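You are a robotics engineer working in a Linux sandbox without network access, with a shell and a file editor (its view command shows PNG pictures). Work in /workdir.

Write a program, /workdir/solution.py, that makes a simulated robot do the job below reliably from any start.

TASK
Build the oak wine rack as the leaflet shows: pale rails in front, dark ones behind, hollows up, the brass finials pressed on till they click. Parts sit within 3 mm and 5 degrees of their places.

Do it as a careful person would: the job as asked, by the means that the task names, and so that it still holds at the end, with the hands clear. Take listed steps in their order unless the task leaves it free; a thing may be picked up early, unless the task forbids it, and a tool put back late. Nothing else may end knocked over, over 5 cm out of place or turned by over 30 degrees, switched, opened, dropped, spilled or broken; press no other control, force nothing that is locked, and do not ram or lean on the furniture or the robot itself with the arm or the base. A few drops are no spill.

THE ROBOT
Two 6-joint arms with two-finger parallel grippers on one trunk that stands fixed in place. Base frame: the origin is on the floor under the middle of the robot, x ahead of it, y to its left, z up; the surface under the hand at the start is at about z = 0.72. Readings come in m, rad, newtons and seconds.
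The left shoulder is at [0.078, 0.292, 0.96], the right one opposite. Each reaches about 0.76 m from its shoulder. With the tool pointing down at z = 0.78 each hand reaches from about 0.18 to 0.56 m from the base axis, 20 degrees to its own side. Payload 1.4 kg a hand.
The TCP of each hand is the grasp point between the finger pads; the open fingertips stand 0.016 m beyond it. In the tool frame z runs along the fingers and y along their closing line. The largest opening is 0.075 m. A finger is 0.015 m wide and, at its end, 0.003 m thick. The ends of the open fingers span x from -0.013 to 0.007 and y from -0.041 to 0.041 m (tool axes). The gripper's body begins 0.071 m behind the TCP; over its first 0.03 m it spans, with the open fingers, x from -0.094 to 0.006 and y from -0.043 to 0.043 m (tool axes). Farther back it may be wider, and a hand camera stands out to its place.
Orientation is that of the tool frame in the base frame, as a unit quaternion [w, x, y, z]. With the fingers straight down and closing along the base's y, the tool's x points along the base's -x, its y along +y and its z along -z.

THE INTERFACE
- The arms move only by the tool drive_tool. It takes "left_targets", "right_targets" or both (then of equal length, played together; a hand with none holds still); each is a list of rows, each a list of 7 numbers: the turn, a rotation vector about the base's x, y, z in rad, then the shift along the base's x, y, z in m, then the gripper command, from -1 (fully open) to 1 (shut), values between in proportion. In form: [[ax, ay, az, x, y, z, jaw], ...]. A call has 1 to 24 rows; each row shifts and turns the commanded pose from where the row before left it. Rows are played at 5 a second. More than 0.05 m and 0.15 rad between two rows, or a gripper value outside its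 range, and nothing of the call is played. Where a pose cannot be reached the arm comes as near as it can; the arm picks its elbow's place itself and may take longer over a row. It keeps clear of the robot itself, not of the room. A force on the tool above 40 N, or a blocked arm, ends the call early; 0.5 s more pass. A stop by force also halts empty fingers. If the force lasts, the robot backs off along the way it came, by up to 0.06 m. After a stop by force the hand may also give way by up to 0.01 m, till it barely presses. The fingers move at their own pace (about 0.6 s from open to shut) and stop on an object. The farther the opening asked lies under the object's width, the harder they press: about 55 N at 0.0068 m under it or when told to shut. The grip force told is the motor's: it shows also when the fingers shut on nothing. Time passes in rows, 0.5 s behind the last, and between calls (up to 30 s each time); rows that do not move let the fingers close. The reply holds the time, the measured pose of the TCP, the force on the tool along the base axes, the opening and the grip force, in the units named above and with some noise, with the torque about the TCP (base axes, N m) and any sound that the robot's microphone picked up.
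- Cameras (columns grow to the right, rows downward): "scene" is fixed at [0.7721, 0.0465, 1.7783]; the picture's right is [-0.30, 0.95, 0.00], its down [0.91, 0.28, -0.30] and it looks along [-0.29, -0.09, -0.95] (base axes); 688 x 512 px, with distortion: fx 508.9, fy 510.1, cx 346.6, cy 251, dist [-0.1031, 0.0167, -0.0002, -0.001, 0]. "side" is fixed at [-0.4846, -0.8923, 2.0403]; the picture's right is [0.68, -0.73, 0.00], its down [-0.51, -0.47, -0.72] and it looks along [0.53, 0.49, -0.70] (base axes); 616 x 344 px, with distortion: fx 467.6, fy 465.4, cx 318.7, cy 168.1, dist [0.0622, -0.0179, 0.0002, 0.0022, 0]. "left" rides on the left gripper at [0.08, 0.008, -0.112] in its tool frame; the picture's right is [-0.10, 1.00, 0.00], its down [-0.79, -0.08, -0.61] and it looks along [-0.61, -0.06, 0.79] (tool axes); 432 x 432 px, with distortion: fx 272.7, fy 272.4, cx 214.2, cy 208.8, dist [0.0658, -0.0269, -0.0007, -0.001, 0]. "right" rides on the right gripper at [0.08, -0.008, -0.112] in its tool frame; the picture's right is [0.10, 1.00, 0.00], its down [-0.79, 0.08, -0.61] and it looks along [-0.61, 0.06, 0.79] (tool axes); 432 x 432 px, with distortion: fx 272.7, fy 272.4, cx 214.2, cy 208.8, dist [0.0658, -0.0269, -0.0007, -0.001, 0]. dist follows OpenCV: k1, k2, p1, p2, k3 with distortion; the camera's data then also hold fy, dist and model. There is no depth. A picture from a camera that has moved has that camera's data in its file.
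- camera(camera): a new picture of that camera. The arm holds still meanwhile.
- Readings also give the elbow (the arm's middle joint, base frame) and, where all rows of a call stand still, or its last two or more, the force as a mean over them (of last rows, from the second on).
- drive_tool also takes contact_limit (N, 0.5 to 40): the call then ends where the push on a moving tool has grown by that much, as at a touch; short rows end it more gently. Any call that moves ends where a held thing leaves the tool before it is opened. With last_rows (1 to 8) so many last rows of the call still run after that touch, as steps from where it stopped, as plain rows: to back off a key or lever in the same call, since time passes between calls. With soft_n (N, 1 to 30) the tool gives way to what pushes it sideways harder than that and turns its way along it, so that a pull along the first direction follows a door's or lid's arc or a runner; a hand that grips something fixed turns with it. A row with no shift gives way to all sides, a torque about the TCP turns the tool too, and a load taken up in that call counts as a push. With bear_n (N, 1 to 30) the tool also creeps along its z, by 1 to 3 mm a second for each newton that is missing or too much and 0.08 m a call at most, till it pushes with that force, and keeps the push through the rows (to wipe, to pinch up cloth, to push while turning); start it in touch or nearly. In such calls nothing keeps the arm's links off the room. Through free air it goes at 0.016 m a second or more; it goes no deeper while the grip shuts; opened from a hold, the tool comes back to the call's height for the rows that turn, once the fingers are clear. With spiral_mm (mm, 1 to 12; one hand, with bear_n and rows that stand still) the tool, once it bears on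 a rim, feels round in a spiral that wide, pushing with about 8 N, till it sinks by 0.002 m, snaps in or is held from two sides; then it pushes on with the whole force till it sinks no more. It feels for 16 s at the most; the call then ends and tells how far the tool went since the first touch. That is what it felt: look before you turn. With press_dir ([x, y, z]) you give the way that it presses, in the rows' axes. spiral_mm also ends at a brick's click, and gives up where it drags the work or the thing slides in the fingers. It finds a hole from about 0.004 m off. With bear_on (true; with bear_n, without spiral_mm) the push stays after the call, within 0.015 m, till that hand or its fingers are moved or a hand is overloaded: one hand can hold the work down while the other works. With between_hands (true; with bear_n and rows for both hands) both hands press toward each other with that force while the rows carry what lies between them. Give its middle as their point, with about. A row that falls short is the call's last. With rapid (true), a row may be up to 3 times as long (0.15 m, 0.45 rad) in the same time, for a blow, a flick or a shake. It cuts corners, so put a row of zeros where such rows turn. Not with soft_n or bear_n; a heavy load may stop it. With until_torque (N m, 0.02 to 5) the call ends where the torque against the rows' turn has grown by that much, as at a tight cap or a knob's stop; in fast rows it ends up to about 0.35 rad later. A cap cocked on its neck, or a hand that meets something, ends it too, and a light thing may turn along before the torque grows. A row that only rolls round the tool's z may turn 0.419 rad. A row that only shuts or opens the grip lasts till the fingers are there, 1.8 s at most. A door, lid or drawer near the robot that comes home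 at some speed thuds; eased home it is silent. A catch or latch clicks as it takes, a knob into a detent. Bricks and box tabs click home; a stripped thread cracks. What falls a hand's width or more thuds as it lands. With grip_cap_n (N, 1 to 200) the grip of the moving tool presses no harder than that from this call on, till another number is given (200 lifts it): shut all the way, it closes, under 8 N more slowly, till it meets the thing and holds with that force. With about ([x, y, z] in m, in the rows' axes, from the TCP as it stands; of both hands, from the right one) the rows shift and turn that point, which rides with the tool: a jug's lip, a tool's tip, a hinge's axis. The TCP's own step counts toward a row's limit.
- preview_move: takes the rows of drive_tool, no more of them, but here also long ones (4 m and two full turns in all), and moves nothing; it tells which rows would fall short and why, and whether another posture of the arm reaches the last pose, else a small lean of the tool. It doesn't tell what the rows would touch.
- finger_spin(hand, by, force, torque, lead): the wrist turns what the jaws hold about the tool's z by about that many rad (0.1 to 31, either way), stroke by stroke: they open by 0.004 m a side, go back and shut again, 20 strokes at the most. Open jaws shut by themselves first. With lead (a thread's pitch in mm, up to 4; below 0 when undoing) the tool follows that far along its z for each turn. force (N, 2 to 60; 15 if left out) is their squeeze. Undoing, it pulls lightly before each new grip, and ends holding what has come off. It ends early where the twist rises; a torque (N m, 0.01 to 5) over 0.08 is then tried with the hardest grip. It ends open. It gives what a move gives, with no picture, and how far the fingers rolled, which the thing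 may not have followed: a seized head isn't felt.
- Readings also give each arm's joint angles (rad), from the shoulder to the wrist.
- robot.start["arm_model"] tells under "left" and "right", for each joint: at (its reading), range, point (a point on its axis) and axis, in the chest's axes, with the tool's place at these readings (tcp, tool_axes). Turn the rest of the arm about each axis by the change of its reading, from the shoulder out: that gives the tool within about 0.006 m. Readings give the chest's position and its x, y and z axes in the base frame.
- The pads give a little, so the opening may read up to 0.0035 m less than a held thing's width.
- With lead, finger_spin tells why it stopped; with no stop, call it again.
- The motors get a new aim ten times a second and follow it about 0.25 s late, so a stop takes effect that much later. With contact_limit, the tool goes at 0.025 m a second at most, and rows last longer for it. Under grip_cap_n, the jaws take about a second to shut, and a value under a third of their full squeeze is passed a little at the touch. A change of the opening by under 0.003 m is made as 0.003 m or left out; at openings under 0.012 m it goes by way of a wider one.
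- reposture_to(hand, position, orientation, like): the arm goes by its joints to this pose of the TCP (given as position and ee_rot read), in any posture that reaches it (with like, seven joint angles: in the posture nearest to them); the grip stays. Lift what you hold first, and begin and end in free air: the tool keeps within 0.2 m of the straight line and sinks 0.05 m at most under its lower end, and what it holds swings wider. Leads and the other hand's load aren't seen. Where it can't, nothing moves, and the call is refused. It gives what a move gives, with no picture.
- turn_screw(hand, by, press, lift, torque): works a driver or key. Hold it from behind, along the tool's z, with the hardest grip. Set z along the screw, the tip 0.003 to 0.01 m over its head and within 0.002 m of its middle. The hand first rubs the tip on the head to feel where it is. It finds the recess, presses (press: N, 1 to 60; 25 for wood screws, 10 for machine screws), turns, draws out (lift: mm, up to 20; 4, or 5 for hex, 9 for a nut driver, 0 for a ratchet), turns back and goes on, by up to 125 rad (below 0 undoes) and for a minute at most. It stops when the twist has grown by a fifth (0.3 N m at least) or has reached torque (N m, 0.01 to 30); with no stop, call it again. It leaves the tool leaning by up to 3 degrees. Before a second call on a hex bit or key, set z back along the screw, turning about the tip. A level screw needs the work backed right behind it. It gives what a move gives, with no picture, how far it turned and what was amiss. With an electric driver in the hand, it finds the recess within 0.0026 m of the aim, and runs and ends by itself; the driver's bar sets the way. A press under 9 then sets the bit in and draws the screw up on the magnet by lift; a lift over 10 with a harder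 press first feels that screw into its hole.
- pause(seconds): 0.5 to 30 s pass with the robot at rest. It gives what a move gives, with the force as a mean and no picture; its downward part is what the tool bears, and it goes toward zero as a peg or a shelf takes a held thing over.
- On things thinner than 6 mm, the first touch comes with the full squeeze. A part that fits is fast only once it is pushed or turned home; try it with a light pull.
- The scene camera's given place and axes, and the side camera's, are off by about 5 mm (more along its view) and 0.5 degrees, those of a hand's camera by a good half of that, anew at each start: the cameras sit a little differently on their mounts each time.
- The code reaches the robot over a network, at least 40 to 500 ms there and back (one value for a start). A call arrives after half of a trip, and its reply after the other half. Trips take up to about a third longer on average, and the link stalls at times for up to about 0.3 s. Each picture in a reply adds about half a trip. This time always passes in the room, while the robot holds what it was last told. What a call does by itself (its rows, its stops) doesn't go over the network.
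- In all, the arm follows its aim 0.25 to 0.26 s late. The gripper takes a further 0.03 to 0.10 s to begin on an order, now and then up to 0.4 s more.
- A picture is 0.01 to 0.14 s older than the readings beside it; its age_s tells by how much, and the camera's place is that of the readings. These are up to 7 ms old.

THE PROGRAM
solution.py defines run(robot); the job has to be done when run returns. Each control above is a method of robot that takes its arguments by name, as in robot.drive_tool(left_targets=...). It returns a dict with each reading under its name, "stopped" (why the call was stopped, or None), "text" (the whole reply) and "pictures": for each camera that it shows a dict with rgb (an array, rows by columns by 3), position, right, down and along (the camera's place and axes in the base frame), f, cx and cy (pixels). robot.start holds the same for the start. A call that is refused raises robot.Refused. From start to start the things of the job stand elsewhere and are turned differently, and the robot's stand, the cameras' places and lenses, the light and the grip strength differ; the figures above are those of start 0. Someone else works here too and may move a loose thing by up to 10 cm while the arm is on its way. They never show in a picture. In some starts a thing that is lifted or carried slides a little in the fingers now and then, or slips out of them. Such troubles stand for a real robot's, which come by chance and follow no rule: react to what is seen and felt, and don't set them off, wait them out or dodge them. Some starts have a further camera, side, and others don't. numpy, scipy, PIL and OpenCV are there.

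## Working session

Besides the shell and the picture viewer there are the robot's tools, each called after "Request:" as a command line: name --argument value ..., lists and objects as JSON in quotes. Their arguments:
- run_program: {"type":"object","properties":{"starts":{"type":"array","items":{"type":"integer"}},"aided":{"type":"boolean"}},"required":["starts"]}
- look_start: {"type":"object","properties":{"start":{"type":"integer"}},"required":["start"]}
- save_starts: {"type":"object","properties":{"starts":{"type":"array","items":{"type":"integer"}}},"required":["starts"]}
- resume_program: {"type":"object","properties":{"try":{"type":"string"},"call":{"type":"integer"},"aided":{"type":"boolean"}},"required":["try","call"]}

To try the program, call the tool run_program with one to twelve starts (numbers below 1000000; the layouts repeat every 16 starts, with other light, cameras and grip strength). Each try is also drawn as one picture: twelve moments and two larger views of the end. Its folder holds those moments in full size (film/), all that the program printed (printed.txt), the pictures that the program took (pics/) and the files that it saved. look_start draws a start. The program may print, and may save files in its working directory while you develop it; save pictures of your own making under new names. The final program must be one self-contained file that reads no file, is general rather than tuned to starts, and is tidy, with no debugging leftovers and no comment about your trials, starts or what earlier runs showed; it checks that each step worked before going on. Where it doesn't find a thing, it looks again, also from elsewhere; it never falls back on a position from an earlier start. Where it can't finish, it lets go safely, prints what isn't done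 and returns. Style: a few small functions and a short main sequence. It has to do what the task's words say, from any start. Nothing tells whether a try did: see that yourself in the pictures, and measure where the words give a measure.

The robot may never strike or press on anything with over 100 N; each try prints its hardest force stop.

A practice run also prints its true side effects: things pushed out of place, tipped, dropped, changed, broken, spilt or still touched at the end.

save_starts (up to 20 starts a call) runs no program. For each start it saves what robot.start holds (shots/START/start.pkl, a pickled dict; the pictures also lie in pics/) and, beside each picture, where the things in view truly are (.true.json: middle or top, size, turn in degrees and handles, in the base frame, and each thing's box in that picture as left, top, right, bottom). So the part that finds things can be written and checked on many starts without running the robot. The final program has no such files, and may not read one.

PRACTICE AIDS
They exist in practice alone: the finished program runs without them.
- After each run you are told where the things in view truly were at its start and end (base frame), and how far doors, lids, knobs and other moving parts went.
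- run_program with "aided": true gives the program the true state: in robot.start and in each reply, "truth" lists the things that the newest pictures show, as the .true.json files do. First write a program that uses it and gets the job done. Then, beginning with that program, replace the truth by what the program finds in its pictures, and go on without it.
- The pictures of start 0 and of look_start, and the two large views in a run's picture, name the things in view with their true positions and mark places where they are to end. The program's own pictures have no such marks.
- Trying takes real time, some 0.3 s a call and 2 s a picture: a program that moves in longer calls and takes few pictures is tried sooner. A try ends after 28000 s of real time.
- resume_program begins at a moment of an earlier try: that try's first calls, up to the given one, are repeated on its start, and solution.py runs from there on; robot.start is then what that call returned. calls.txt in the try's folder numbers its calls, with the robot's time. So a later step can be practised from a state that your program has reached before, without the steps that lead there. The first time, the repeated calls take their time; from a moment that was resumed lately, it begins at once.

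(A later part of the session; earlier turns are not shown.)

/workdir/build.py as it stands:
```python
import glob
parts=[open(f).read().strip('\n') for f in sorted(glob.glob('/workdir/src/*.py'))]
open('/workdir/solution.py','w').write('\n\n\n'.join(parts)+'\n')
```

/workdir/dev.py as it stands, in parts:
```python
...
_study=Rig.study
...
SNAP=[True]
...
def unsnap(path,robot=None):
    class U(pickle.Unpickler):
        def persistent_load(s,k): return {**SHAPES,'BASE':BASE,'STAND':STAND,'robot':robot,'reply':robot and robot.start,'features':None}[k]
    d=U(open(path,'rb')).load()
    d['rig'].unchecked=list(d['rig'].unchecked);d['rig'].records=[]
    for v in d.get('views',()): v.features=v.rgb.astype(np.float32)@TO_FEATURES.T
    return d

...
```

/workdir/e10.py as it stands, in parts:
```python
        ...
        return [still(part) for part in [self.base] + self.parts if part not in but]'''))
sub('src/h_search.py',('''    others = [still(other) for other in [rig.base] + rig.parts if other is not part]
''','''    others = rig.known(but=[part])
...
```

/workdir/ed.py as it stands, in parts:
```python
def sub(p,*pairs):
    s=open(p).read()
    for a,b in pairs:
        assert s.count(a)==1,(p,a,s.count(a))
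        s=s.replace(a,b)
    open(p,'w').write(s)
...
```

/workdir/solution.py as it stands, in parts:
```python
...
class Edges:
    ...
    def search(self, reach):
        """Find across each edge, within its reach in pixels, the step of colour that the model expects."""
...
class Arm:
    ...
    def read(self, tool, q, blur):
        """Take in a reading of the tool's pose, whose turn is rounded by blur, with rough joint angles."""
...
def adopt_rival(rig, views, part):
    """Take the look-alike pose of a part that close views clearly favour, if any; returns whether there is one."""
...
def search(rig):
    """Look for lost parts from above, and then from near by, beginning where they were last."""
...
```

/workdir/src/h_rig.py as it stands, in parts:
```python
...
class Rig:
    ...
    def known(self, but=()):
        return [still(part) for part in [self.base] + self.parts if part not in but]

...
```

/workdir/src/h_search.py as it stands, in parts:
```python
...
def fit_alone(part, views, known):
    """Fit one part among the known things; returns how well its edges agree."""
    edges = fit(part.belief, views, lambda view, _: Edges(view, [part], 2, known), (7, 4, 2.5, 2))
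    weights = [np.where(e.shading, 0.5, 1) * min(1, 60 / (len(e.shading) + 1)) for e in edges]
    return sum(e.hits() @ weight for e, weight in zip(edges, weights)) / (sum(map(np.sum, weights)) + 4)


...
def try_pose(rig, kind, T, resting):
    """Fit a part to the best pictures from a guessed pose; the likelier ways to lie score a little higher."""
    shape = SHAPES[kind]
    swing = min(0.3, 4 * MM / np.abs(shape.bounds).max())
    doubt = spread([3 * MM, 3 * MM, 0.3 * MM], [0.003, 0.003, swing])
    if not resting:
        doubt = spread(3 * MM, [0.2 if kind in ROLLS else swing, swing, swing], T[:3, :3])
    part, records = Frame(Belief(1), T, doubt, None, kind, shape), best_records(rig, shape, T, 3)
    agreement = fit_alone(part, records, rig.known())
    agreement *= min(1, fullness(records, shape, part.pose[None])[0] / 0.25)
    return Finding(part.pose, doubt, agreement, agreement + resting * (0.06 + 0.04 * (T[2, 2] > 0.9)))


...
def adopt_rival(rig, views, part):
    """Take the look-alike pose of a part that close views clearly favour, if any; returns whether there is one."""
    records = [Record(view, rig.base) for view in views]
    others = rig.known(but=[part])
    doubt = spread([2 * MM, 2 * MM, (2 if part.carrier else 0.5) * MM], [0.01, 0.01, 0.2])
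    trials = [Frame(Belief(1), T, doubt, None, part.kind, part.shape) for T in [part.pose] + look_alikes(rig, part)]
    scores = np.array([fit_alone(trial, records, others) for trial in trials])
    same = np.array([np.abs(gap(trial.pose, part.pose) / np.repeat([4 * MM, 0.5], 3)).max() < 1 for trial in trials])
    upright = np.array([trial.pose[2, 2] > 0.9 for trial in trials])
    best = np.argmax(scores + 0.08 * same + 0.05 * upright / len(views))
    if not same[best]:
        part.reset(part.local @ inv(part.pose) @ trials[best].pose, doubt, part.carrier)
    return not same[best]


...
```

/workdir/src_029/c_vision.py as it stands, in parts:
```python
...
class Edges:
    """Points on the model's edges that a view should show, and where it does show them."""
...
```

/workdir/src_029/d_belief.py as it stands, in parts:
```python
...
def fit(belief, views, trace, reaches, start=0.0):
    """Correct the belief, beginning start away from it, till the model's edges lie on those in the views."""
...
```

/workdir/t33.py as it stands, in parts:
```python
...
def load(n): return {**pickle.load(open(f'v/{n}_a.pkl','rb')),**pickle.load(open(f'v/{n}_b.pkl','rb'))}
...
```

```bash
cd /workdir && cat /tmp/bash_jobs.1000/935df02552aa/stdout | tr '\n' ';'; cat > t66.py <<'E'
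import pickle,glob,numpy as np
A=[o for f in sorted(glob.glob('/tmp/t65_*.pkl')) for o in pickle.load(open(f,'rb'))];print(len(A))
for o in A:
    T=o['trials'];own=max((t for t in T if t['same']),key=lambda t:t['score'],default=T[0]);R=[t for t in T if not t['same']]
    if not R: continue
    b=max(R,key=lambda t:t['score']+0.05*(t['tilt']<25)/len(t['c']))
    if o['adopt'] or b['score']-own['score']>0.05:
        f=lambda t:'%.2f %s off%.0f t%.0f'%(t['score'],' '.join('%d/%d+%d/%d'%tuple(c) for c in t['c']),t.get('off',-1),t['tilt'])
        print('A' if o['adopt'] else ' ',o['run'][:3]+o['run'][9:],o['n'],o['ctx'],o['kind'][:4],'true t%s'%own.get('ttilt'),'| own',f(own),'| riv',f(b))
E
python3 t66.py
```

```text
runs/032_start304 45 5;runs/032_start307 41 3;runs/032_start306 40 2;runs/025_start11 65 2;runs/025_start20 53 0;runs/025_start27 64 3;runs/025_start34 31 0;runs/025_start4 54 0;runs/025_start47 59 0;runs/025_start55 53 2;runs/025_start62 31 0;runs/032_start311 35 1;runs/032_start302 36 0;runs/032_start305 40 1;runs/027_start301 42 0;runs/027_start302 21 8;runs/027_start303 46 3;runs/027_start305 43 0;runs/027_start306 45 0;runs/027_start307 43 0;runs/028_start18 47 3;runs/028_start19 46 0;runs/028_start22 43 0;runs/028_start27 50 2;runs/028_start301 47 0;runs/028_start302 43 0;1163
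  02511 18 pick dark true t0 | own 0.77 107/131+40/46 off1 t0 | riv 0.86 90/97+20/22 off1 t90
A 02511 244 pick tie true t158 | own 0.40 129/287+0/23 off8 t0 | riv 0.51 124/230+0/0 off37 t0
A 02511 247 hand tie true t157 | own 0.57 23/39+2/2 121/194+3/23 off21 t156 | riv 0.74 31/43+0/3 180/219+0/0 off6 t156
A 02527 122 pick pale true t90 | own 0.73 132/159+29/55 off1 t90 | riv 0.86 146/160+53/53 off1 t90
  02527 125 hand pale true t159 | own 0.64 106/171+1/24 62/75+16/34 off2 t20 | riv 0.73 107/169+0/0 71/80+39/39 off1 t159
A 02527 128 plac pale true t179 | own 0.64 95/130+5/48 103/208+57/100 26/26+4/4 off0 t0 | riv 0.80 95/127+10/10 163/216+74/74 28/28+4/4 off1 t180
A 02527 137 plac post true t1 | own 0.75 145/176+0/1 36/49+0/0 off7 t0 | riv 0.94 212/214+0/2 53/55+0/0 off1 t0
  02534 71 pick dark true t0 | own 0.75 108/138+44/44 off1 t0 | riv 0.81 105/123+22/22 off1 t180
A 02555 229 pick fini true tNone | own 0.49 64/119+9/21 off-1 t90 | riv 0.65 79/96+7/43 off-1 t90
A 02555 234 pick fini true tNone | own 0.44 62/114+1/34 off-1 t90 | riv 0.67 90/98+10/64 off-1 t90
  02562 135 hand dark true t124 | own 0.59 207/251+48/151 39/60+0/27 off1 t124 | riv 0.66 83/230+29/109 132/136+0/0 off3 t57
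  027301 83 pick dark true t0 | own 0.63 77/126+55/55 off1 t0 | riv 0.68 71/105+54/56 off7 t0
A 027302 41 plac post true t1 | own 0.52 56/90+9/27 13/27+0/0 off15 t0 | riv 0.67 87/122+27/60 25/33+0/0 off2 t0
A 027302 77 pick dark true t70 | own 0.60 125/196+44/61 off1 t160 | riv 0.78 149/176+73/90 off1 t71
A 027302 80 hand dark true t45 | own 0.49 128/281+50/171 41/69+0/1 off2 t134 | riv 0.71 283/294+117/165 42/62+4/31 off1 t46
A 027302 82 hand dark true t49 | own 0.48 126/294+46/169 40/67+1/3 off3 t139 | riv 0.72 285/297+135/163 34/63+22/33 off2 t49
A 027302 84 hand dark true t148 | own 0.62 81/153+16/58 61/73+0/8 off2 t119 | riv 0.90 122/126+54/58 61/64+2/9 off2 t148
A 027302 87 plac dark true t91 | own 0.59 93/185+25/145 76/111+37/66 66/93+17/18 off2 t0 | riv 0.87 146/162+83/114 92/105+42/53 74/76+16/18 off1 t91
A 027302 101 plac dark true t91 | own 0.66 105/171+33/130 91/119+39/69 66/88+18/18 off2 t1 | riv 0.91 140/154+86/110 108/114+46/57 74/75+20/20 off1 t90
A 027302 110 plac dark true t90 | own 0.65 99/169+34/127 88/120+44/76 69/91+17/18 off2 t0 | riv 0.86 129/153+74/110 101/118+46/59 76/76+19/20 off1 t90
A 027303 22 pick pale true t0 | own 0.39 109/245+10/59 off33 t1 | riv 0.87 237/248+43/57 off0 t0
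A 027303 25 pick pale true t0 | own 0.65 246/347+17/35 off33 t0 | riv 0.90 384/400+68/68 off0 t0
A 027303 28 plac pale true t1 | own 0.53 60/119+25/45 101/169+36/122 29/43+3/16 off31 t0 | riv 0.88 141/154+36/67 192/193+107/108 65/65+6/26 off0 t0
  027307 73 hand dark true t17 | own 0.70 155/184+101/118 65/94+7/30 off1 t17 | riv 0.75 138/196+96/113 73/89+0/0 off90 t17
A 02818 26 pick pale true t0 | own 0.64 252/361+14/35 off32 t1 | riv 0.87 258/279+67/68 off1 t0
A 02818 72 plac post true t1 | own 0.54 58/96+8/28 17/29+0/0 off17 t0 | riv 0.79 108/128+8/57 36/37+0/0 off2 t0
A 02818 77 plac post true t1 | own 0.59 68/108+16/56 27/39+0/0 off12 t0 | riv 0.85 111/129+34/59 42/43+0/0 off1 t1
  02827 170 pick fini true tNone | own 0.57 46/75+0/1 off-1 t0 | riv 0.64 55/77+1/7 off-1 t180
A 02827 215 pick fini true tNone | own 0.33 23/62+11/37 off-1 t179 | riv 0.60 61/96+0/0 off-1 t90
A 02827 218 pick fini true tNone | own 0.39 54/117+5/34 off-1 t90 | riv 0.79 102/106+43/76 off-1 t0
  032302 89 pick dark true t0 | own 0.80 161/161+21/77 off1 t0 | riv 0.86 159/159+13/41 off1 t180
A 032304 85 plac post true t1 | own 0.52 127/162+0/43 34/74+0/27 off14 t1 | riv 0.74 140/164+36/40 46/70+8/9 off0 t1
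A 032304 129 pick dark true t0 | own 0.78 134/135+21/71 off1 t0 | riv 0.94 137/137+4/4 off1 t180
A 032304 135 hand dark true t49 | own 0.49 41/146+26/51 100/150+0/0 off1 t132 | riv 0.78 93/128+50/50 133/147+0/23 off0 t48
A 032304 206 hand dark true t15 | own 0.68 18/42+1/6 109/117+9/9 off1 t15 | riv 0.80 14/17+0/10 110/120+9/9 off76 t15
A 032304 208 hand dark true t0 | own 0.67 0/7+0/4 86/100+20/29 off69 t27 | riv 0.85 5/8+12/16 102/103+30/37 off1 t27
A 032305 124 hand post true t35 | own 0.70 63/88+1/20 45/56+0/0 off14 t24 | riv 0.78 47/69+6/25 64/65+0/0 off10 t24
A 032306 24 pick dark true t66 | own 0.66 74/110+23/23 off0 t157 | riv 0.86 86/94+46/46 off1 t67
A 032306 144 hand post true t31 | own 0.54 30/87+2/28 40/47+0/0 off18 t26 | riv 0.74 37/46+1/24 42/46+0/0 off4 t26
A 032307 147 hand pale true t47 | own 0.74 200/305+84/190 65/70+0/3 off1 t134 | riv 0.88 271/297+133/133 68/74+29/33 off1 t46
A 032307 204 pick pale true t0 | own 0.56 29/55+21/21 off17 t90 | riv 0.76 46/59+22/22 off11 t90
A 032307 207 pick pale true t0 | own 0.69 216/281+27/54 off1 t90 | riv 0.87 283/305+47/47 off0 t0
A 032311 79 plac post true t9 | own 0.57 74/132+37/78 68/93+0/28 off8 t8 | riv 0.82 105/140+33/41 78/83+3/4 off1 t8
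```

```bash
cd /workdir && cat > t67.py <<'E'
import pickle,glob,numpy as np
A=[o for f in sorted(glob.glob('/tmp/t65_*.pkl')) for o in pickle.load(open(f,'rb'))]
n=0
for o in A:
    T=o['trials'];sc=np.array([t['score'] for t in T]);same=np.array([t['same'] for t in T]);up=np.array([t['pose'][2,2]>0.9 for t in T]);h=np.array([t['c'][:,[0,2]].sum() for t in T]);v=len(T[0]['c'])
    a=np.argmax(sc+.08*same+.05*up/v);b=np.argmax(sc*(h>=h[0])+.08*same+.05*up/v);n+=not same[b]
    if same[a]!=same[b] or (not same[a] and a!=b): print(o['run'],o['n'],o['kind'],'old',same[a],round(T[a].get('off',-1)),round(T[a]['tilt']),'new',same[b],round(T[b].get('off',-1)),round(T[b]['tilt']),'true tilt',T[0].get('ttilt'))
print(n)
E
python3 t67.py; cat > /tmp/p.py <<'E'
import sys;sys.path.insert(0,'/workdir')
from ed import *
sub('src/h_search.py',
('''    """Fit one part among the known things; returns how well its edges agree."""
    edges = fit(part.belief, views, lambda view, _: Edges(view, [part], 2, known), (7, 4, 2.5, 2))
''','''    """Fit one part among the known things; returns its edges."""
    return fit(part.belief, views, lambda view, _: Edges(view, [part], 2, known), (7, 4, 2.5, 2))


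def agreement_of(edges):
    """The share of the edges that were found; mere shading counts half, and no view much more than another."""
'''),
("    agreement = fit_alone(part, records, rig.known())\n","    agreement = agreement_of(fit_alone(part, records, rig.known()))\n"),
("""    scores = np.array([fit_alone(trial, records, others) for trial in trials])
""","""    fits = [fit_alone(trial, records, others) for trial in trials]
    hits = np.array([sum(e.hits().sum() for e in edges) for edges in fits])
    scores = np.array([agreement_of(edges) for edges in fits]) * (hits >= hits[0])
"""))
E
python3 /tmp/p.py; grep -n "fit_alone" src/*.py; grep -n "" runs/032_start304/log.txt | grep -v "step want\|  slide\|settle\|travel" | sed -n '/== seat 2/,/== seat 6/p' | cut -c1-215 | grep -v "ODD pale\|ODD dark\|ODD side" | head -150
```

```text
025_start11 244 tie old False 37 0 new True 8 0 true tilt 158
032_start304 129 dark rail old False 1 180 new True 1 0 true tilt 0
032_start304 206 dark rail old False 76 15 new True 1 15 true tilt 15
32
src/h_search.py:184:def fit_alone(part, views, known):
src/h_search.py:211:    agreement = agreement_of(fit_alone(part, records, rig.known()))
src/h_search.py:241:    fits = [fit_alone(trial, records, others) for trial in trials]
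src/h_search.py:267:        fit_alone(part, [view], rig.known())
188:== seat 2 post [0] call 149 clock 358.6 23:40:05
189: look#43 ['scene'] [0.85]
191:- pick [ 80 352  34] tilt0 yaw-0 l p[ 0  0 22] z[-0.5  0.  -0.9] y[-0. -1. -0.] c0.05 s0
193: look#44 ['left'] [0.92] l d[ 0.49 -0.46 -0.06  3.68 -2.09  2.61] | post 0.96 d[ 0.16 -0.48  0.05  0.38 -0.47  0.87] est-true [-0.1  -0.96  0.39] tilt 0
195: look#45 ['left'] [0.89] l d[ 0.15 -0.43 -0.31  1.63 -0.42 -0.6 ] | post 0.9 d[ 0.25 -0.22  0.03  0.35 -0.65  0.96] est-true [ 0.13 -1.18  0.42] tilt 0
201: look#46 ['left'] [0.94] l d[-0.26 -0.47 -0.93 -1.44  0.86 -0.4 ] | post 0.97 d[ 0.06 -0.71 -0.36 -4.72  9.66 -0.41] est-true [ 0.59 -1.06  0.04] tilt 1
202:- place l p[ 0  0 21] z[-0.5 -0.  -0.9] y[-0. -1.  0.] c0.00 s0 call 162
203:- SLIDE post row 5
204:  caught at 0.0088
205:- RECOVER the post has slid down in the fingers call 167
209: look#47 ['scene'] [0.76]
210:  LOSE pale rail [-18 232  12] tilt0 yaw-0
211:  LOSE pale rail [-20 256  12] tilt0 yaw-0
212:  found | pale rail | 0.92? [-32 190  12] tilt0 yaw163 | 0.91? [-27 225  12] tilt0 yaw161
214:  ODD turned post [-193.  518.  253.] {'yaw': -135.0, 'tilt': 52}
217:  lost []
218:== seat 2 post [0] call 174 clock 417.0 23:41:36
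219:- place l p[-2  0 76] z[-0.5 -0.  -0.9] y[-0. -1.  0.] c4.25 s0 call 174
222: look#48 ['left', 'right'] [0.68, 0.8] l d[ 0.12  1.89  0.83  2.86 -0.26 -1.01] r d[-0.51  1.02  0.66 -2.71 -1.08 -0.57] | post 0.29 d[ -2.65   5.34   3.82  40.73 -13.49  -0.4 ] 
223:- RECOVER the post is not seen where it should be call 179
226: look#49 ['scene'] [0.83]
228:  ODD turned post [-192.  517.  252.] {'yaw': -134.0, 'tilt': 52}
231:  lost []
232:== seat 2 post [0] call 185 clock 460.0 23:42:38
233:- place l p[-6 -1 73] z[-0.5  0.  -0.9] y[-0. -1. -0.] c4.64 s0 call 185
236: look#50 ['left', 'right'] [0.62, 0.78] l d[-0.29  1.23 -0.5   4.53  1.7  -0.35] r d[ 0.57  0.35  1.07  1.18 -2.32  0.67] | post 0.3 d[-0.36  1.58 -0.25  2.17 -4.59 -0.21] 
237:- RECOVER the post is not seen where it should be call 190
240: look#51 ['scene'] [0.83]
242:  ODD turned post [-191.  518.  251.] {'yaw': -134.0, 'tilt': 52}
245:  lost []
246:== seat 2 post [0] call 196 clock 504.3 23:43:42
247:- put_down
249: look#52 ['left'] [0.79] l d[ 0.54 -0.93 -1.34  2.74 -2.98  1.7 ] | post 0.51 d[-10.89   2.31  -3.45  -4.52  20.3    1.67] est-true [ 16.24  -4.77 -18.46] tilt 44
252:== seat 2 post [0] call 202 clock 525.2 23:44:17
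253: look#53 ['scene'] [0.83]
254:- survey None [-0.16  0.11  0.01]
256: look#54 ['left'] [0.76] l d[ 0.96 -0.31  1.49 -6.42 -4.15  2.24]
257:  found | tie | 0.84L [-160  105   13] tilt5 yaw94
258:- survey None [-0.03  0.19  0.01]
260: look#55 ['left'] [0.82] l d[-0.57  0.87 -0.15  3.86  1.8  -1.15]
261:  found | pale rail | 0.77 [-31 190  12] tilt0 yaw163 | 0.77? [-26 224  12] tilt0 yaw161
262:  none | post | 0.59L [  3 295  15] tilt53 yaw7 | 0.38 [-27 304  34] tilt0 yaw0
263:- survey None [-0.03  0.22  0.01]
265: look#56 ['left'] [0.81] l d[-0.04 -0.47  0.31 -2.5  -0.45 -0.43]
266:  found | pale rail | 0.83 [-26 224  12] tilt0 yaw161 | (L 0.31 [ 28 389 -10] tilt5 yaw180)
267:  found | post | 0.96 [ -5 298  12] tilt90 yaw74 | (L 0.55 [  3 296   9] tilt68 yaw14)
268:- pick [ 18 352  34] tilt0 yaw-1 l p[ 0  0 22] z[ 0.5  0.  -0.9] y[0. 1. 0.] c0.05 s0
270: look#57 ['left'] [0.89] l d[ 0.46 -0.53 -0.09  1.26 -1.29 -1.28] | post 0.94 d[ 0.61 -0.04  0.02 -0.1   0.02  0.71] est-true [ 0.4  -0.58  0.04] tilt 0
272: look#58 ['left'] [0.86] l d[ 0.75 -0.15  0.58 -1.13 -1.62  2.16] | post 0.82 d[ 0.49 -0.29  0.03 -0.07  0.17  0.23] est-true [ 0.89 -0.86  0.07] tilt 0
276: look#59 ['left'] [0.9] l d[ 0.21 -0.27 -0.62 -0.15 -0.68  0.15] | post 0.94 d[ 0.5  -0.36 -0.06  0.92  2.27  0.15] est-true [ 1.54 -1.59 -0.29] tilt 0
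277:- place l p[-1  0 21] z[ 0.5 -0.  -0.9] y[-0.  1. -0.] c0.06 s0 call 218
278:- SLIDE post row 6
279:  caught at 0.0088
280:- RECOVER the post has slid down in the fingers call 223
283: look#60 ['scene'] [0.69]
284:  LOSE pale rail [-31 190  12] tilt0 yaw163
285:  LOSE pale rail [-26 224  12] tilt0 yaw161
286:  LOSE post [ -5 298  12] tilt90 yaw74
287:  found | pale rail | 0.91? [-37 181  12] tilt0 yaw166 | 0.84? [-35 210  12] tilt0 yaw165
288:  found | post | 0.91? [ -8 289  12] tilt90 yaw75
290:  ODD turned post [ 12. 283.  12.] {'yaw': -105.0, 'tilt': 90}
291:  ODD turned post [-187.  509.  235.] {'yaw': -122.0, 'tilt': 48}
295:  lost []
296:== seat 2 post [0] call 229 clock 605.4 23:46:38
297:- place l p[-2  0 77] z[ 0.5 -0.  -0.9] y[-0.  1. -0.] c3.30 s0 call 229
300: look#61 ['left', 'right'] [0.82, 0.73] l d[ 0.23  0.98  0.93  1.19 -1.16 -1.53] r d[-0.02 -0.3   0.36 -1.23 -1.04 -0.43] | post 0.39 d[-9.23  7.51 -7.71 34.91 25.78 -2.13] est-true [ 12.91  -5.96 -15.68] tilt 3
302: look#62 ['left', 'right'] [0.83, 0.75] l d[-0.46  0.   -0.79  0.75  2.29 -0.11] r d[-0.06  0.15  0.08  0.12 -0.1   0.26] | post 0.41 d[-1.16  0.44 -0.46  4.23  7.97 -0.15] est-true [ 12.98  -6.54 -14.9 ] tilt 3
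307: look#63 ['left', 'right'] [0.82, 0.75] l d[ 0.26  0.41 -0.03  0.61 -0.58  0.19] r d[-0.03  0.04  0.02 -0.27 -0.03 -0.08] | post 0.42 d[0.05 0.67 0.04 2.24 1.22 0.01] est-true [ 12.89  -6.95 -14.45] tilt 36
310: look#64 ['left', 'right'] [0.79, 0.75] l d[-0.21 -0.49 -0.15 -1.12  0.43 -0.59] r d[-0.07  0.08  0.01  0.05  0.05  0.11] | post 0.37 d[-0.43 -0.45 -0.07 -0.69  2.15 -0.6 ] est-true [ 12.68  -6.78 -15.36] tilt 3
312: look#65 ['left', 'right'] [0.68, 0.74] l d[ 0.39  0.56  0.17  0.37 -0.77  1.21] r d[-0.01  0.03  0.01  0.18  0.07  0.13] | post 0.14 d[-0.32 -0.23 -0.16 -0.04  0.02  0.  ] 
313:- RECOVER the post is not seen where it should be call 250
316: look#66 ['left', 'scene'] [0.74, 0.83] l d[-1.36 -2.31 -0.78 -1.95  3.54 -7.7 ] | post 0.09 d[-0.04  0.06 -0.06  0.09  0.1   0.  ] 
319: look#67 ['right', 'scene'] [0.86, 0.81] r d[0.75 0.26 0.22 0.48 0.76 2.47] | post 0.21 d[-9.98 -2.16 -0.1   0.35 -0.12  0.14] 
322: look#68 ['left', 'scene'] [0.75, 0.82] l d[ 1.45  0.22  0.94 -1.44 -4.46 -0.11] | post 0.09 d[-0.03 -0.02 -0.   -0.03 -0.05  0.11] 
325: look#69 ['right', 'scene'] [0.81, 0.83] r d[-0.4  -0.05  0.14 -2.85 -1.08  0.36] | post 0.18 d[-2.62 11.96  0.02 -0.11 -0.1   0.14] 
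326:  LOSE post [ 67 120  74] tilt0 yaw-30
328: look#70 ['scene'] [0.84]
329:  found | post | 0.62? [ 32 135  20] tilt90 yaw97
330:- survey None [-0.04  0.18  0.01]
332: look#71 ['left'] [0.84] l d[-0.56  0.29  0.32  1.2   2.28  2.29]
333:  found | pale rail | 0.83 [-34 210  12] tilt0 yaw165 | (L 0.92 [-36 181  12] tilt1 yaw166)
334:  found | post | 0.91 [ -8 288  12] tilt90 yaw76 | (L 0.49 [ 61 133  50] tilt33 yaw15)
335:- survey None [0.11 0.08 0.  ]
338: look#72 ['right'] [0.77] r d[ 0.07  0.06  0.24  0.03 -0.39 -0.09]
339:  none | pale rail | 0.40L [201 598   2] tilt68 yaw-2 | 0.23L [151 -65  27] tilt124 yaw-90
340:  found | post | 0.67L [ 52 137  30] tilt54 yaw30
341:- survey None [-0.03  0.24  0.  ]
344: look#73 ['left'] [0.81] l d[-0.17 -0.63 -0.54 -1.62  1.16 -0.64]
345:  found | pale rail | 0.93 [-36 181  12] tilt0 yaw166 | (L 0.95 [-36 181  12] tilt1 yaw166)
347:  ODD turned post [ 12. 283.  12.] {'yaw': -105.0, 'tilt': 90}
348:  ODD turned post [ 69. 136.  42.] {'yaw': -106.0, 'tilt': 54}
352:  lost []
353:== seat 2 post [0] call 280 clock 763.0 23:50:11
354: look#74 ['scene'] [0.85]
355:- pick [ 52 136  30] tilt54 yaw30 l p[10  0 14] z[-1.   0.   0.1] y[-0. -1. -0.] c0.65 s0
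357: look#75 ['left'] [0.8] l d[ 0.24  0.44  0.62  0.7  -1.11  0.77] | post 0.64 d[ 0.44  0.21 -0.08 -2.45  3.86  0.12] est-true [0.4  0.24 0.65] tilt 54
359: look#76 ['left'] [0.78] l d[ 0.4  -0.07  0.59 -0.41 -1.08  0.43] | post 0.64 d[ 0.3   0.02 -0.11 -1.04  0.56  0.24] est-true [0.71 0.27 0.53] tilt 54
363: look#77 ['left'] [0.77] l d[-0.02  0.45 -0.83  2.65  0.33 -0.27] | post 0.73 d[-0.75  0.52 -1.29  5.48 11.71 -4.14] est-true [-0.73 -0.16  0.89] tilt 54
364:- put_down
366: look#78 ['left'] [0.87] l d[-0.31  0.34 -0.41 -1.66 -0.86 -3.1 ] | post 0.55 d[-0.57  0.58 -0.29 -1.53 -5.24  4.15] est-true [0.62 0.69 0.55] tilt 90
369:== seat 2 post [0] call 296 clock 811.2 23:51:34
370: look#79 ['scene'] [0.82]
371:- survey None [-0.04 -0.18  0.01]
374: look#80 ['right'] [0.81] r d[-0.21  0.55 -0.08  0.06  1.02  0.49]
375:  found | post | 0.93 [ -53 -212   12] tilt90 yaw91 | (L 0.30 [ -29 -203   59] tilt140 yaw11)
376:- pick [-44 352  34] tilt0 yaw-1 r p[ 0  0 22] z[ 0.8  0.  -0.6] y[0. 1. 0.] c0.03 s0
378: look#81 ['right'] [0.94] r d[ 0.4  -0.96 -0.3  -2.84 -0.75 -1.32] | post 0.93 d[ 0.28  0.23  0.01  0.52  0.93 -0.62] est-true [ 0.13 -0.24  0.26] tilt 0
380: look#82 ['right'] [0.91] r d[ 0.53 -0.59 -0.4  -0.84  0.43 -1.19] | post 0.91 d[-0.01  0.09 -0.    0.43  0.66 -0.33] est-true [ 0.14 -0.16  0.26] tilt 0
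384: look#83 ['right'] [0.97] r d[ 0.01 -0.17 -0.94 -1.48 -0.37 -0.99] | post 0.99 d[-0.01  0.23 -0.56  3.81 -4.57 -1.  ] est-true [-0.09  1.04  0.67] tilt 0
385:- place r p[-1  0 23] z[ 0.8  0.  -0.6] y[-0.  1.  0.] c0.01 s0 call 311
386:- SLIDE post row 4
387:  caught at 0.0088
388:- RECOVER the post has slid down in the fingers call 316
392: look#84 ['scene'] [0.79]
393:  LOSE post [ -8 288  12] tilt90 yaw75
394:  found | post | 0.93? [-20 250  12] tilt90 yaw72
396:  ODD turned post [ -0. 243.  12.] {'yaw': -108.0, 'tilt': 90}
397:  ODD turned post [ -33. -212.   12.] {'yaw': 91.0, 'tilt': 90}
398:  ODD turned post [-183. -321.  248.] {'yaw': -109.0, 'tilt': 32}
402:  lost []
403:== seat 2 post [0] call 323 clock 892.9 23:53:57
404:- place r p[-1  0 76] z[ 0.8  0.  -0.6] y[-0.  1.  0.] c0.04 s0 call 323
407: look#85 ['right', 'left'] [0.89, 0.82] l d[ 1.12  0.72  0.67 -1.05 -3.39  1.72] r d[ 0.63 -0.93 -0.11 -0.71  0.16 -3.55] | post 0.73 d[-0.24 -1.77  2.55  1.75  7.93 -3.67] est-true [ -0.56  -0.51 -14.51] tilt 1
408:  ADOPT [ 80 105 127] tilt1 yaw59 est-true [-0.33 -0.29  0.11] tilt 1
409:- RECOVER the post does not lie as it seemed to call 328
412: look#86 ['scene'] [0.82]
414:  ODD turned post [ -0. 243.  12.] {'yaw': -108.0, 'tilt': 90}
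415:  ODD turned post [ -33. -212.   12.] {'yaw': 91.0, 'tilt': 90}
416:  ODD turned post [-183. -319.  247.] {'yaw': -109.0, 'tilt': 33}
420:  lost []
421:== seat 2 post [0] call 334 clock 929.8 23:55:00
422:- place r p[ 0  0 59] z[ 0.8  0.  -0.6] y[-0.  1. -0.] c0.05 s0 call 334
425: look#87 ['right', 'left'] [0.94, 0.85] l d[-0.38  0.28  0.49  1.23  0.36 -0.12] r d[ 0.15 -0.01  0.17  0.5  -0.55 -0.31] | post 0.94 d[-0.3   0.   -0.13 -0.92 -4.73  0.82] est-true [-0.47 -0.86  0.17] tilt 0
427: look#88 ['right', 'left'] [0.96, 0.82] l d[-0.13  0.09  0.09  0.31  0.49  0.29] r d[ 0.13 -0.13  0.04  0.12 -0.17 -0.38] | post 0.93 d[ 0.08 -0.15  0.13  0.18  0.22 -0.42] est-true [-0.43 -0.37  0.44] tilt 1
434: look#89 ['right', 'left'] [0.99, 0.83] l d[-0.04  0.04  0.11  0.09  0.15  0.17] r d[-0.08  0.09 -0.15  0.03  0.28  0.22] | post 0.96 d[-0.02  0.07 -0.14  0.53  0.63  0.09] est-true [ 0.35 -1.06  0.61] tilt 1
437: look#90 ['right', 'left'] [0.9, 0.8] l d[0.01 0.02 0.08 0.05 0.03 0.11] r d[-0.57  1.5   0.22  3.   -0.16  2.29] | post 0.85 d[-0.87  1.65  0.32  3.24 -1.49  2.32] est-true [-1.18  1.29  0.63] tilt 1
439: look#91 ['right', 'left'] [0.9, 0.88] l d[-0.    0.01  0.08  0.03  0.04  0.04] r d[-0.18 -0.14 -0.96 -1.64  1.8   0.77] | post 0.89 d[-0.13  0.44  0.29  2.73 -1.5  -0.01] est-true [-1.16  1.38  0.29] tilt 0
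440:  heights [0.29] astray 0.5
441:== seat 3 post [1] call 357 clock 967.7 23:56:21
442: look#92 ['scene'] [0.82]
443:- survey None [-0.01  0.25  0.01]
446: look#93 ['left'] [0.74] l d[-0.75  0.18 -0.83  1.06  3.82 -1.67]
447:  found | post | 0.95 [-20 250  12] tilt90 yaw72
449:- pick [  80 -352   34] tilt0 yaw-0 r p[ 0  0 22] z[-0.3  0.  -1. ] y[-0. -1. -0.] c0.00 s0
451: look#94 ['right'] [0.88] r d[-0.07  0.14 -1.04  0.75  0.6  -1.08] | post 0.75 d[-0.19  0.07  0.01 -0.1  -0.08  0.41] est-true [-0.25  0.44  0.35] tilt 0
453: look#95 ['right'] [0.87] r d[-0.02  0.15 -0.1   0.39 -0.06  0.13] | post 0.66 d[ 0.22 -0.09  0.   -0.17 -0.11 -0.08] est-true [-0.03  0.35  0.35] tilt 0
457: look#96 ['right'] [0.97] r d[-0.61 -0.1  -0.97  0.53  2.33 -0.42] | post 0.96 d[-0.23 -0.36 -0.64 -2.08  4.54 -0.43] est-true [ 0.84  0.85 -0.07] tilt 1
458:- place r p[-1  0 21] z[-0.3 -0.  -1. ] y[ 0. -1.  0.] c0.00 s0 call 372
461: look#97 ['right', 'left'] [0.87, 0.93] l d[ 1.17  0.08  0.94 -1.7  -3.89  2.17] r d[-0.49  0.95  1.77  0.53 -1.17  2.88] | post 0.93 d[-0.55  0.96  1.61  2.42  1.42  2.82] est-true [-0.26  0.85  1.35] tilt 0
463: look#98 ['right', 'left'] [0.84, 0.94] l d[-0.09 -0.07 -0.08  0.09  0.16 -0.1 ] r d[-0.31 -0.2  -0.09 -0.57  1.11  0.32] | post 0.84 d[-0.29 -0.19 -0.21 -0.39  2.12  0.31] est-true [0.34 0.69 1.37] tilt 0
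```

```bash
cd /workdir && python3 build.py && wc -l solution.py && awk 'length>120{print FILENAME": "FNR}' solution.py; python3 - <<'E'
import ast,re,collections
s=open('/workdir/solution.py').read();t=ast.parse(s)
names=[n.name for n in ast.walk(t) if isinstance(n,(ast.FunctionDef,ast.ClassDef))]+[x.id for n in t.body if isinstance(n,ast.Assign) for tg in n.targets for x in ast.walk(tg) if isinstance(x,ast.Name)]
c=collections.Counter(re.findall(r'\w+',s));print('unused',[n for n in names if c[n]<2])
print([l for l in s.split('\n') if re.search(r'open\(|import |truth"|pickle|/workdir',l)])
E
python3 -m pyflakes solution.py 2>&1 | head; sed -n 1,22p solution.py; OMP_NUM_THREADS=1 timeout 500 python3 - <<'E'
import sys;sys.path.insert(0,'/workdir')
from dev import *
import dev
dev.log=lambda *a,**k:None;dev.dump=lambda *a:None;SNAP[0]=False
for r,n in (('032_start304',129),('032_start304',206),('032_start304',135),('032_start304',85),('032_start307',147)):
    s=unsnap(f'runs/{r}/s/{n:03d}.pkl');rig=s['rig'];rig.robot=None;dev._study(rig,s['views'],s['watched']);print(r,n,adopt_rival(rig,s['views'],s['watched'][0]))
E
rm -rf src_033; cp -r src src_033; cp solution.py solution_033.py; df -h . | tail -1
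```

```text
2341 solution.py
unused ['run']
['import contextlib', 'import functools', 'import itertools', 'import operator', 'from dataclasses import dataclass, field, replace', 'import cv2', 'import numpy as np', 'from scipy.spatial import ConvexHull', 'from scipy.spatial.transform import Rotation']
python3.13: No module named pyflakes
"""Builds the oak wine rack: three tiers of rails on posts, two side ties and four finials.

The arms are soft and their readings are some degrees off, so every pose comes from the pictures:
a model of the kit is fitted to the edges that the cameras show, and the same fit calibrates the arms.
"""
import contextlib
import functools
import itertools
import operator
from dataclasses import dataclass, field, replace

import cv2
import numpy as np
from scipy.spatial import ConvexHull
from scipy.spatial.transform import Rotation

# ---------------------------------------------------------------- geometry

X, Y, Z = np.eye(3)
DOWN = np.diag([-1.0, 1.0, -1.0])
MM, DEG = 0.001, np.pi / 180
first, cost_of, score_of = operator.itemgetter(0), operator.attrgetter("cost"), operator.attrgetter("score")
032_start304 129 False
032_start304 206 False
032_start304 135 True
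032_start304 85 True
032_start307 147 True
/dev/vda        252G   53G   29G  65% /
```

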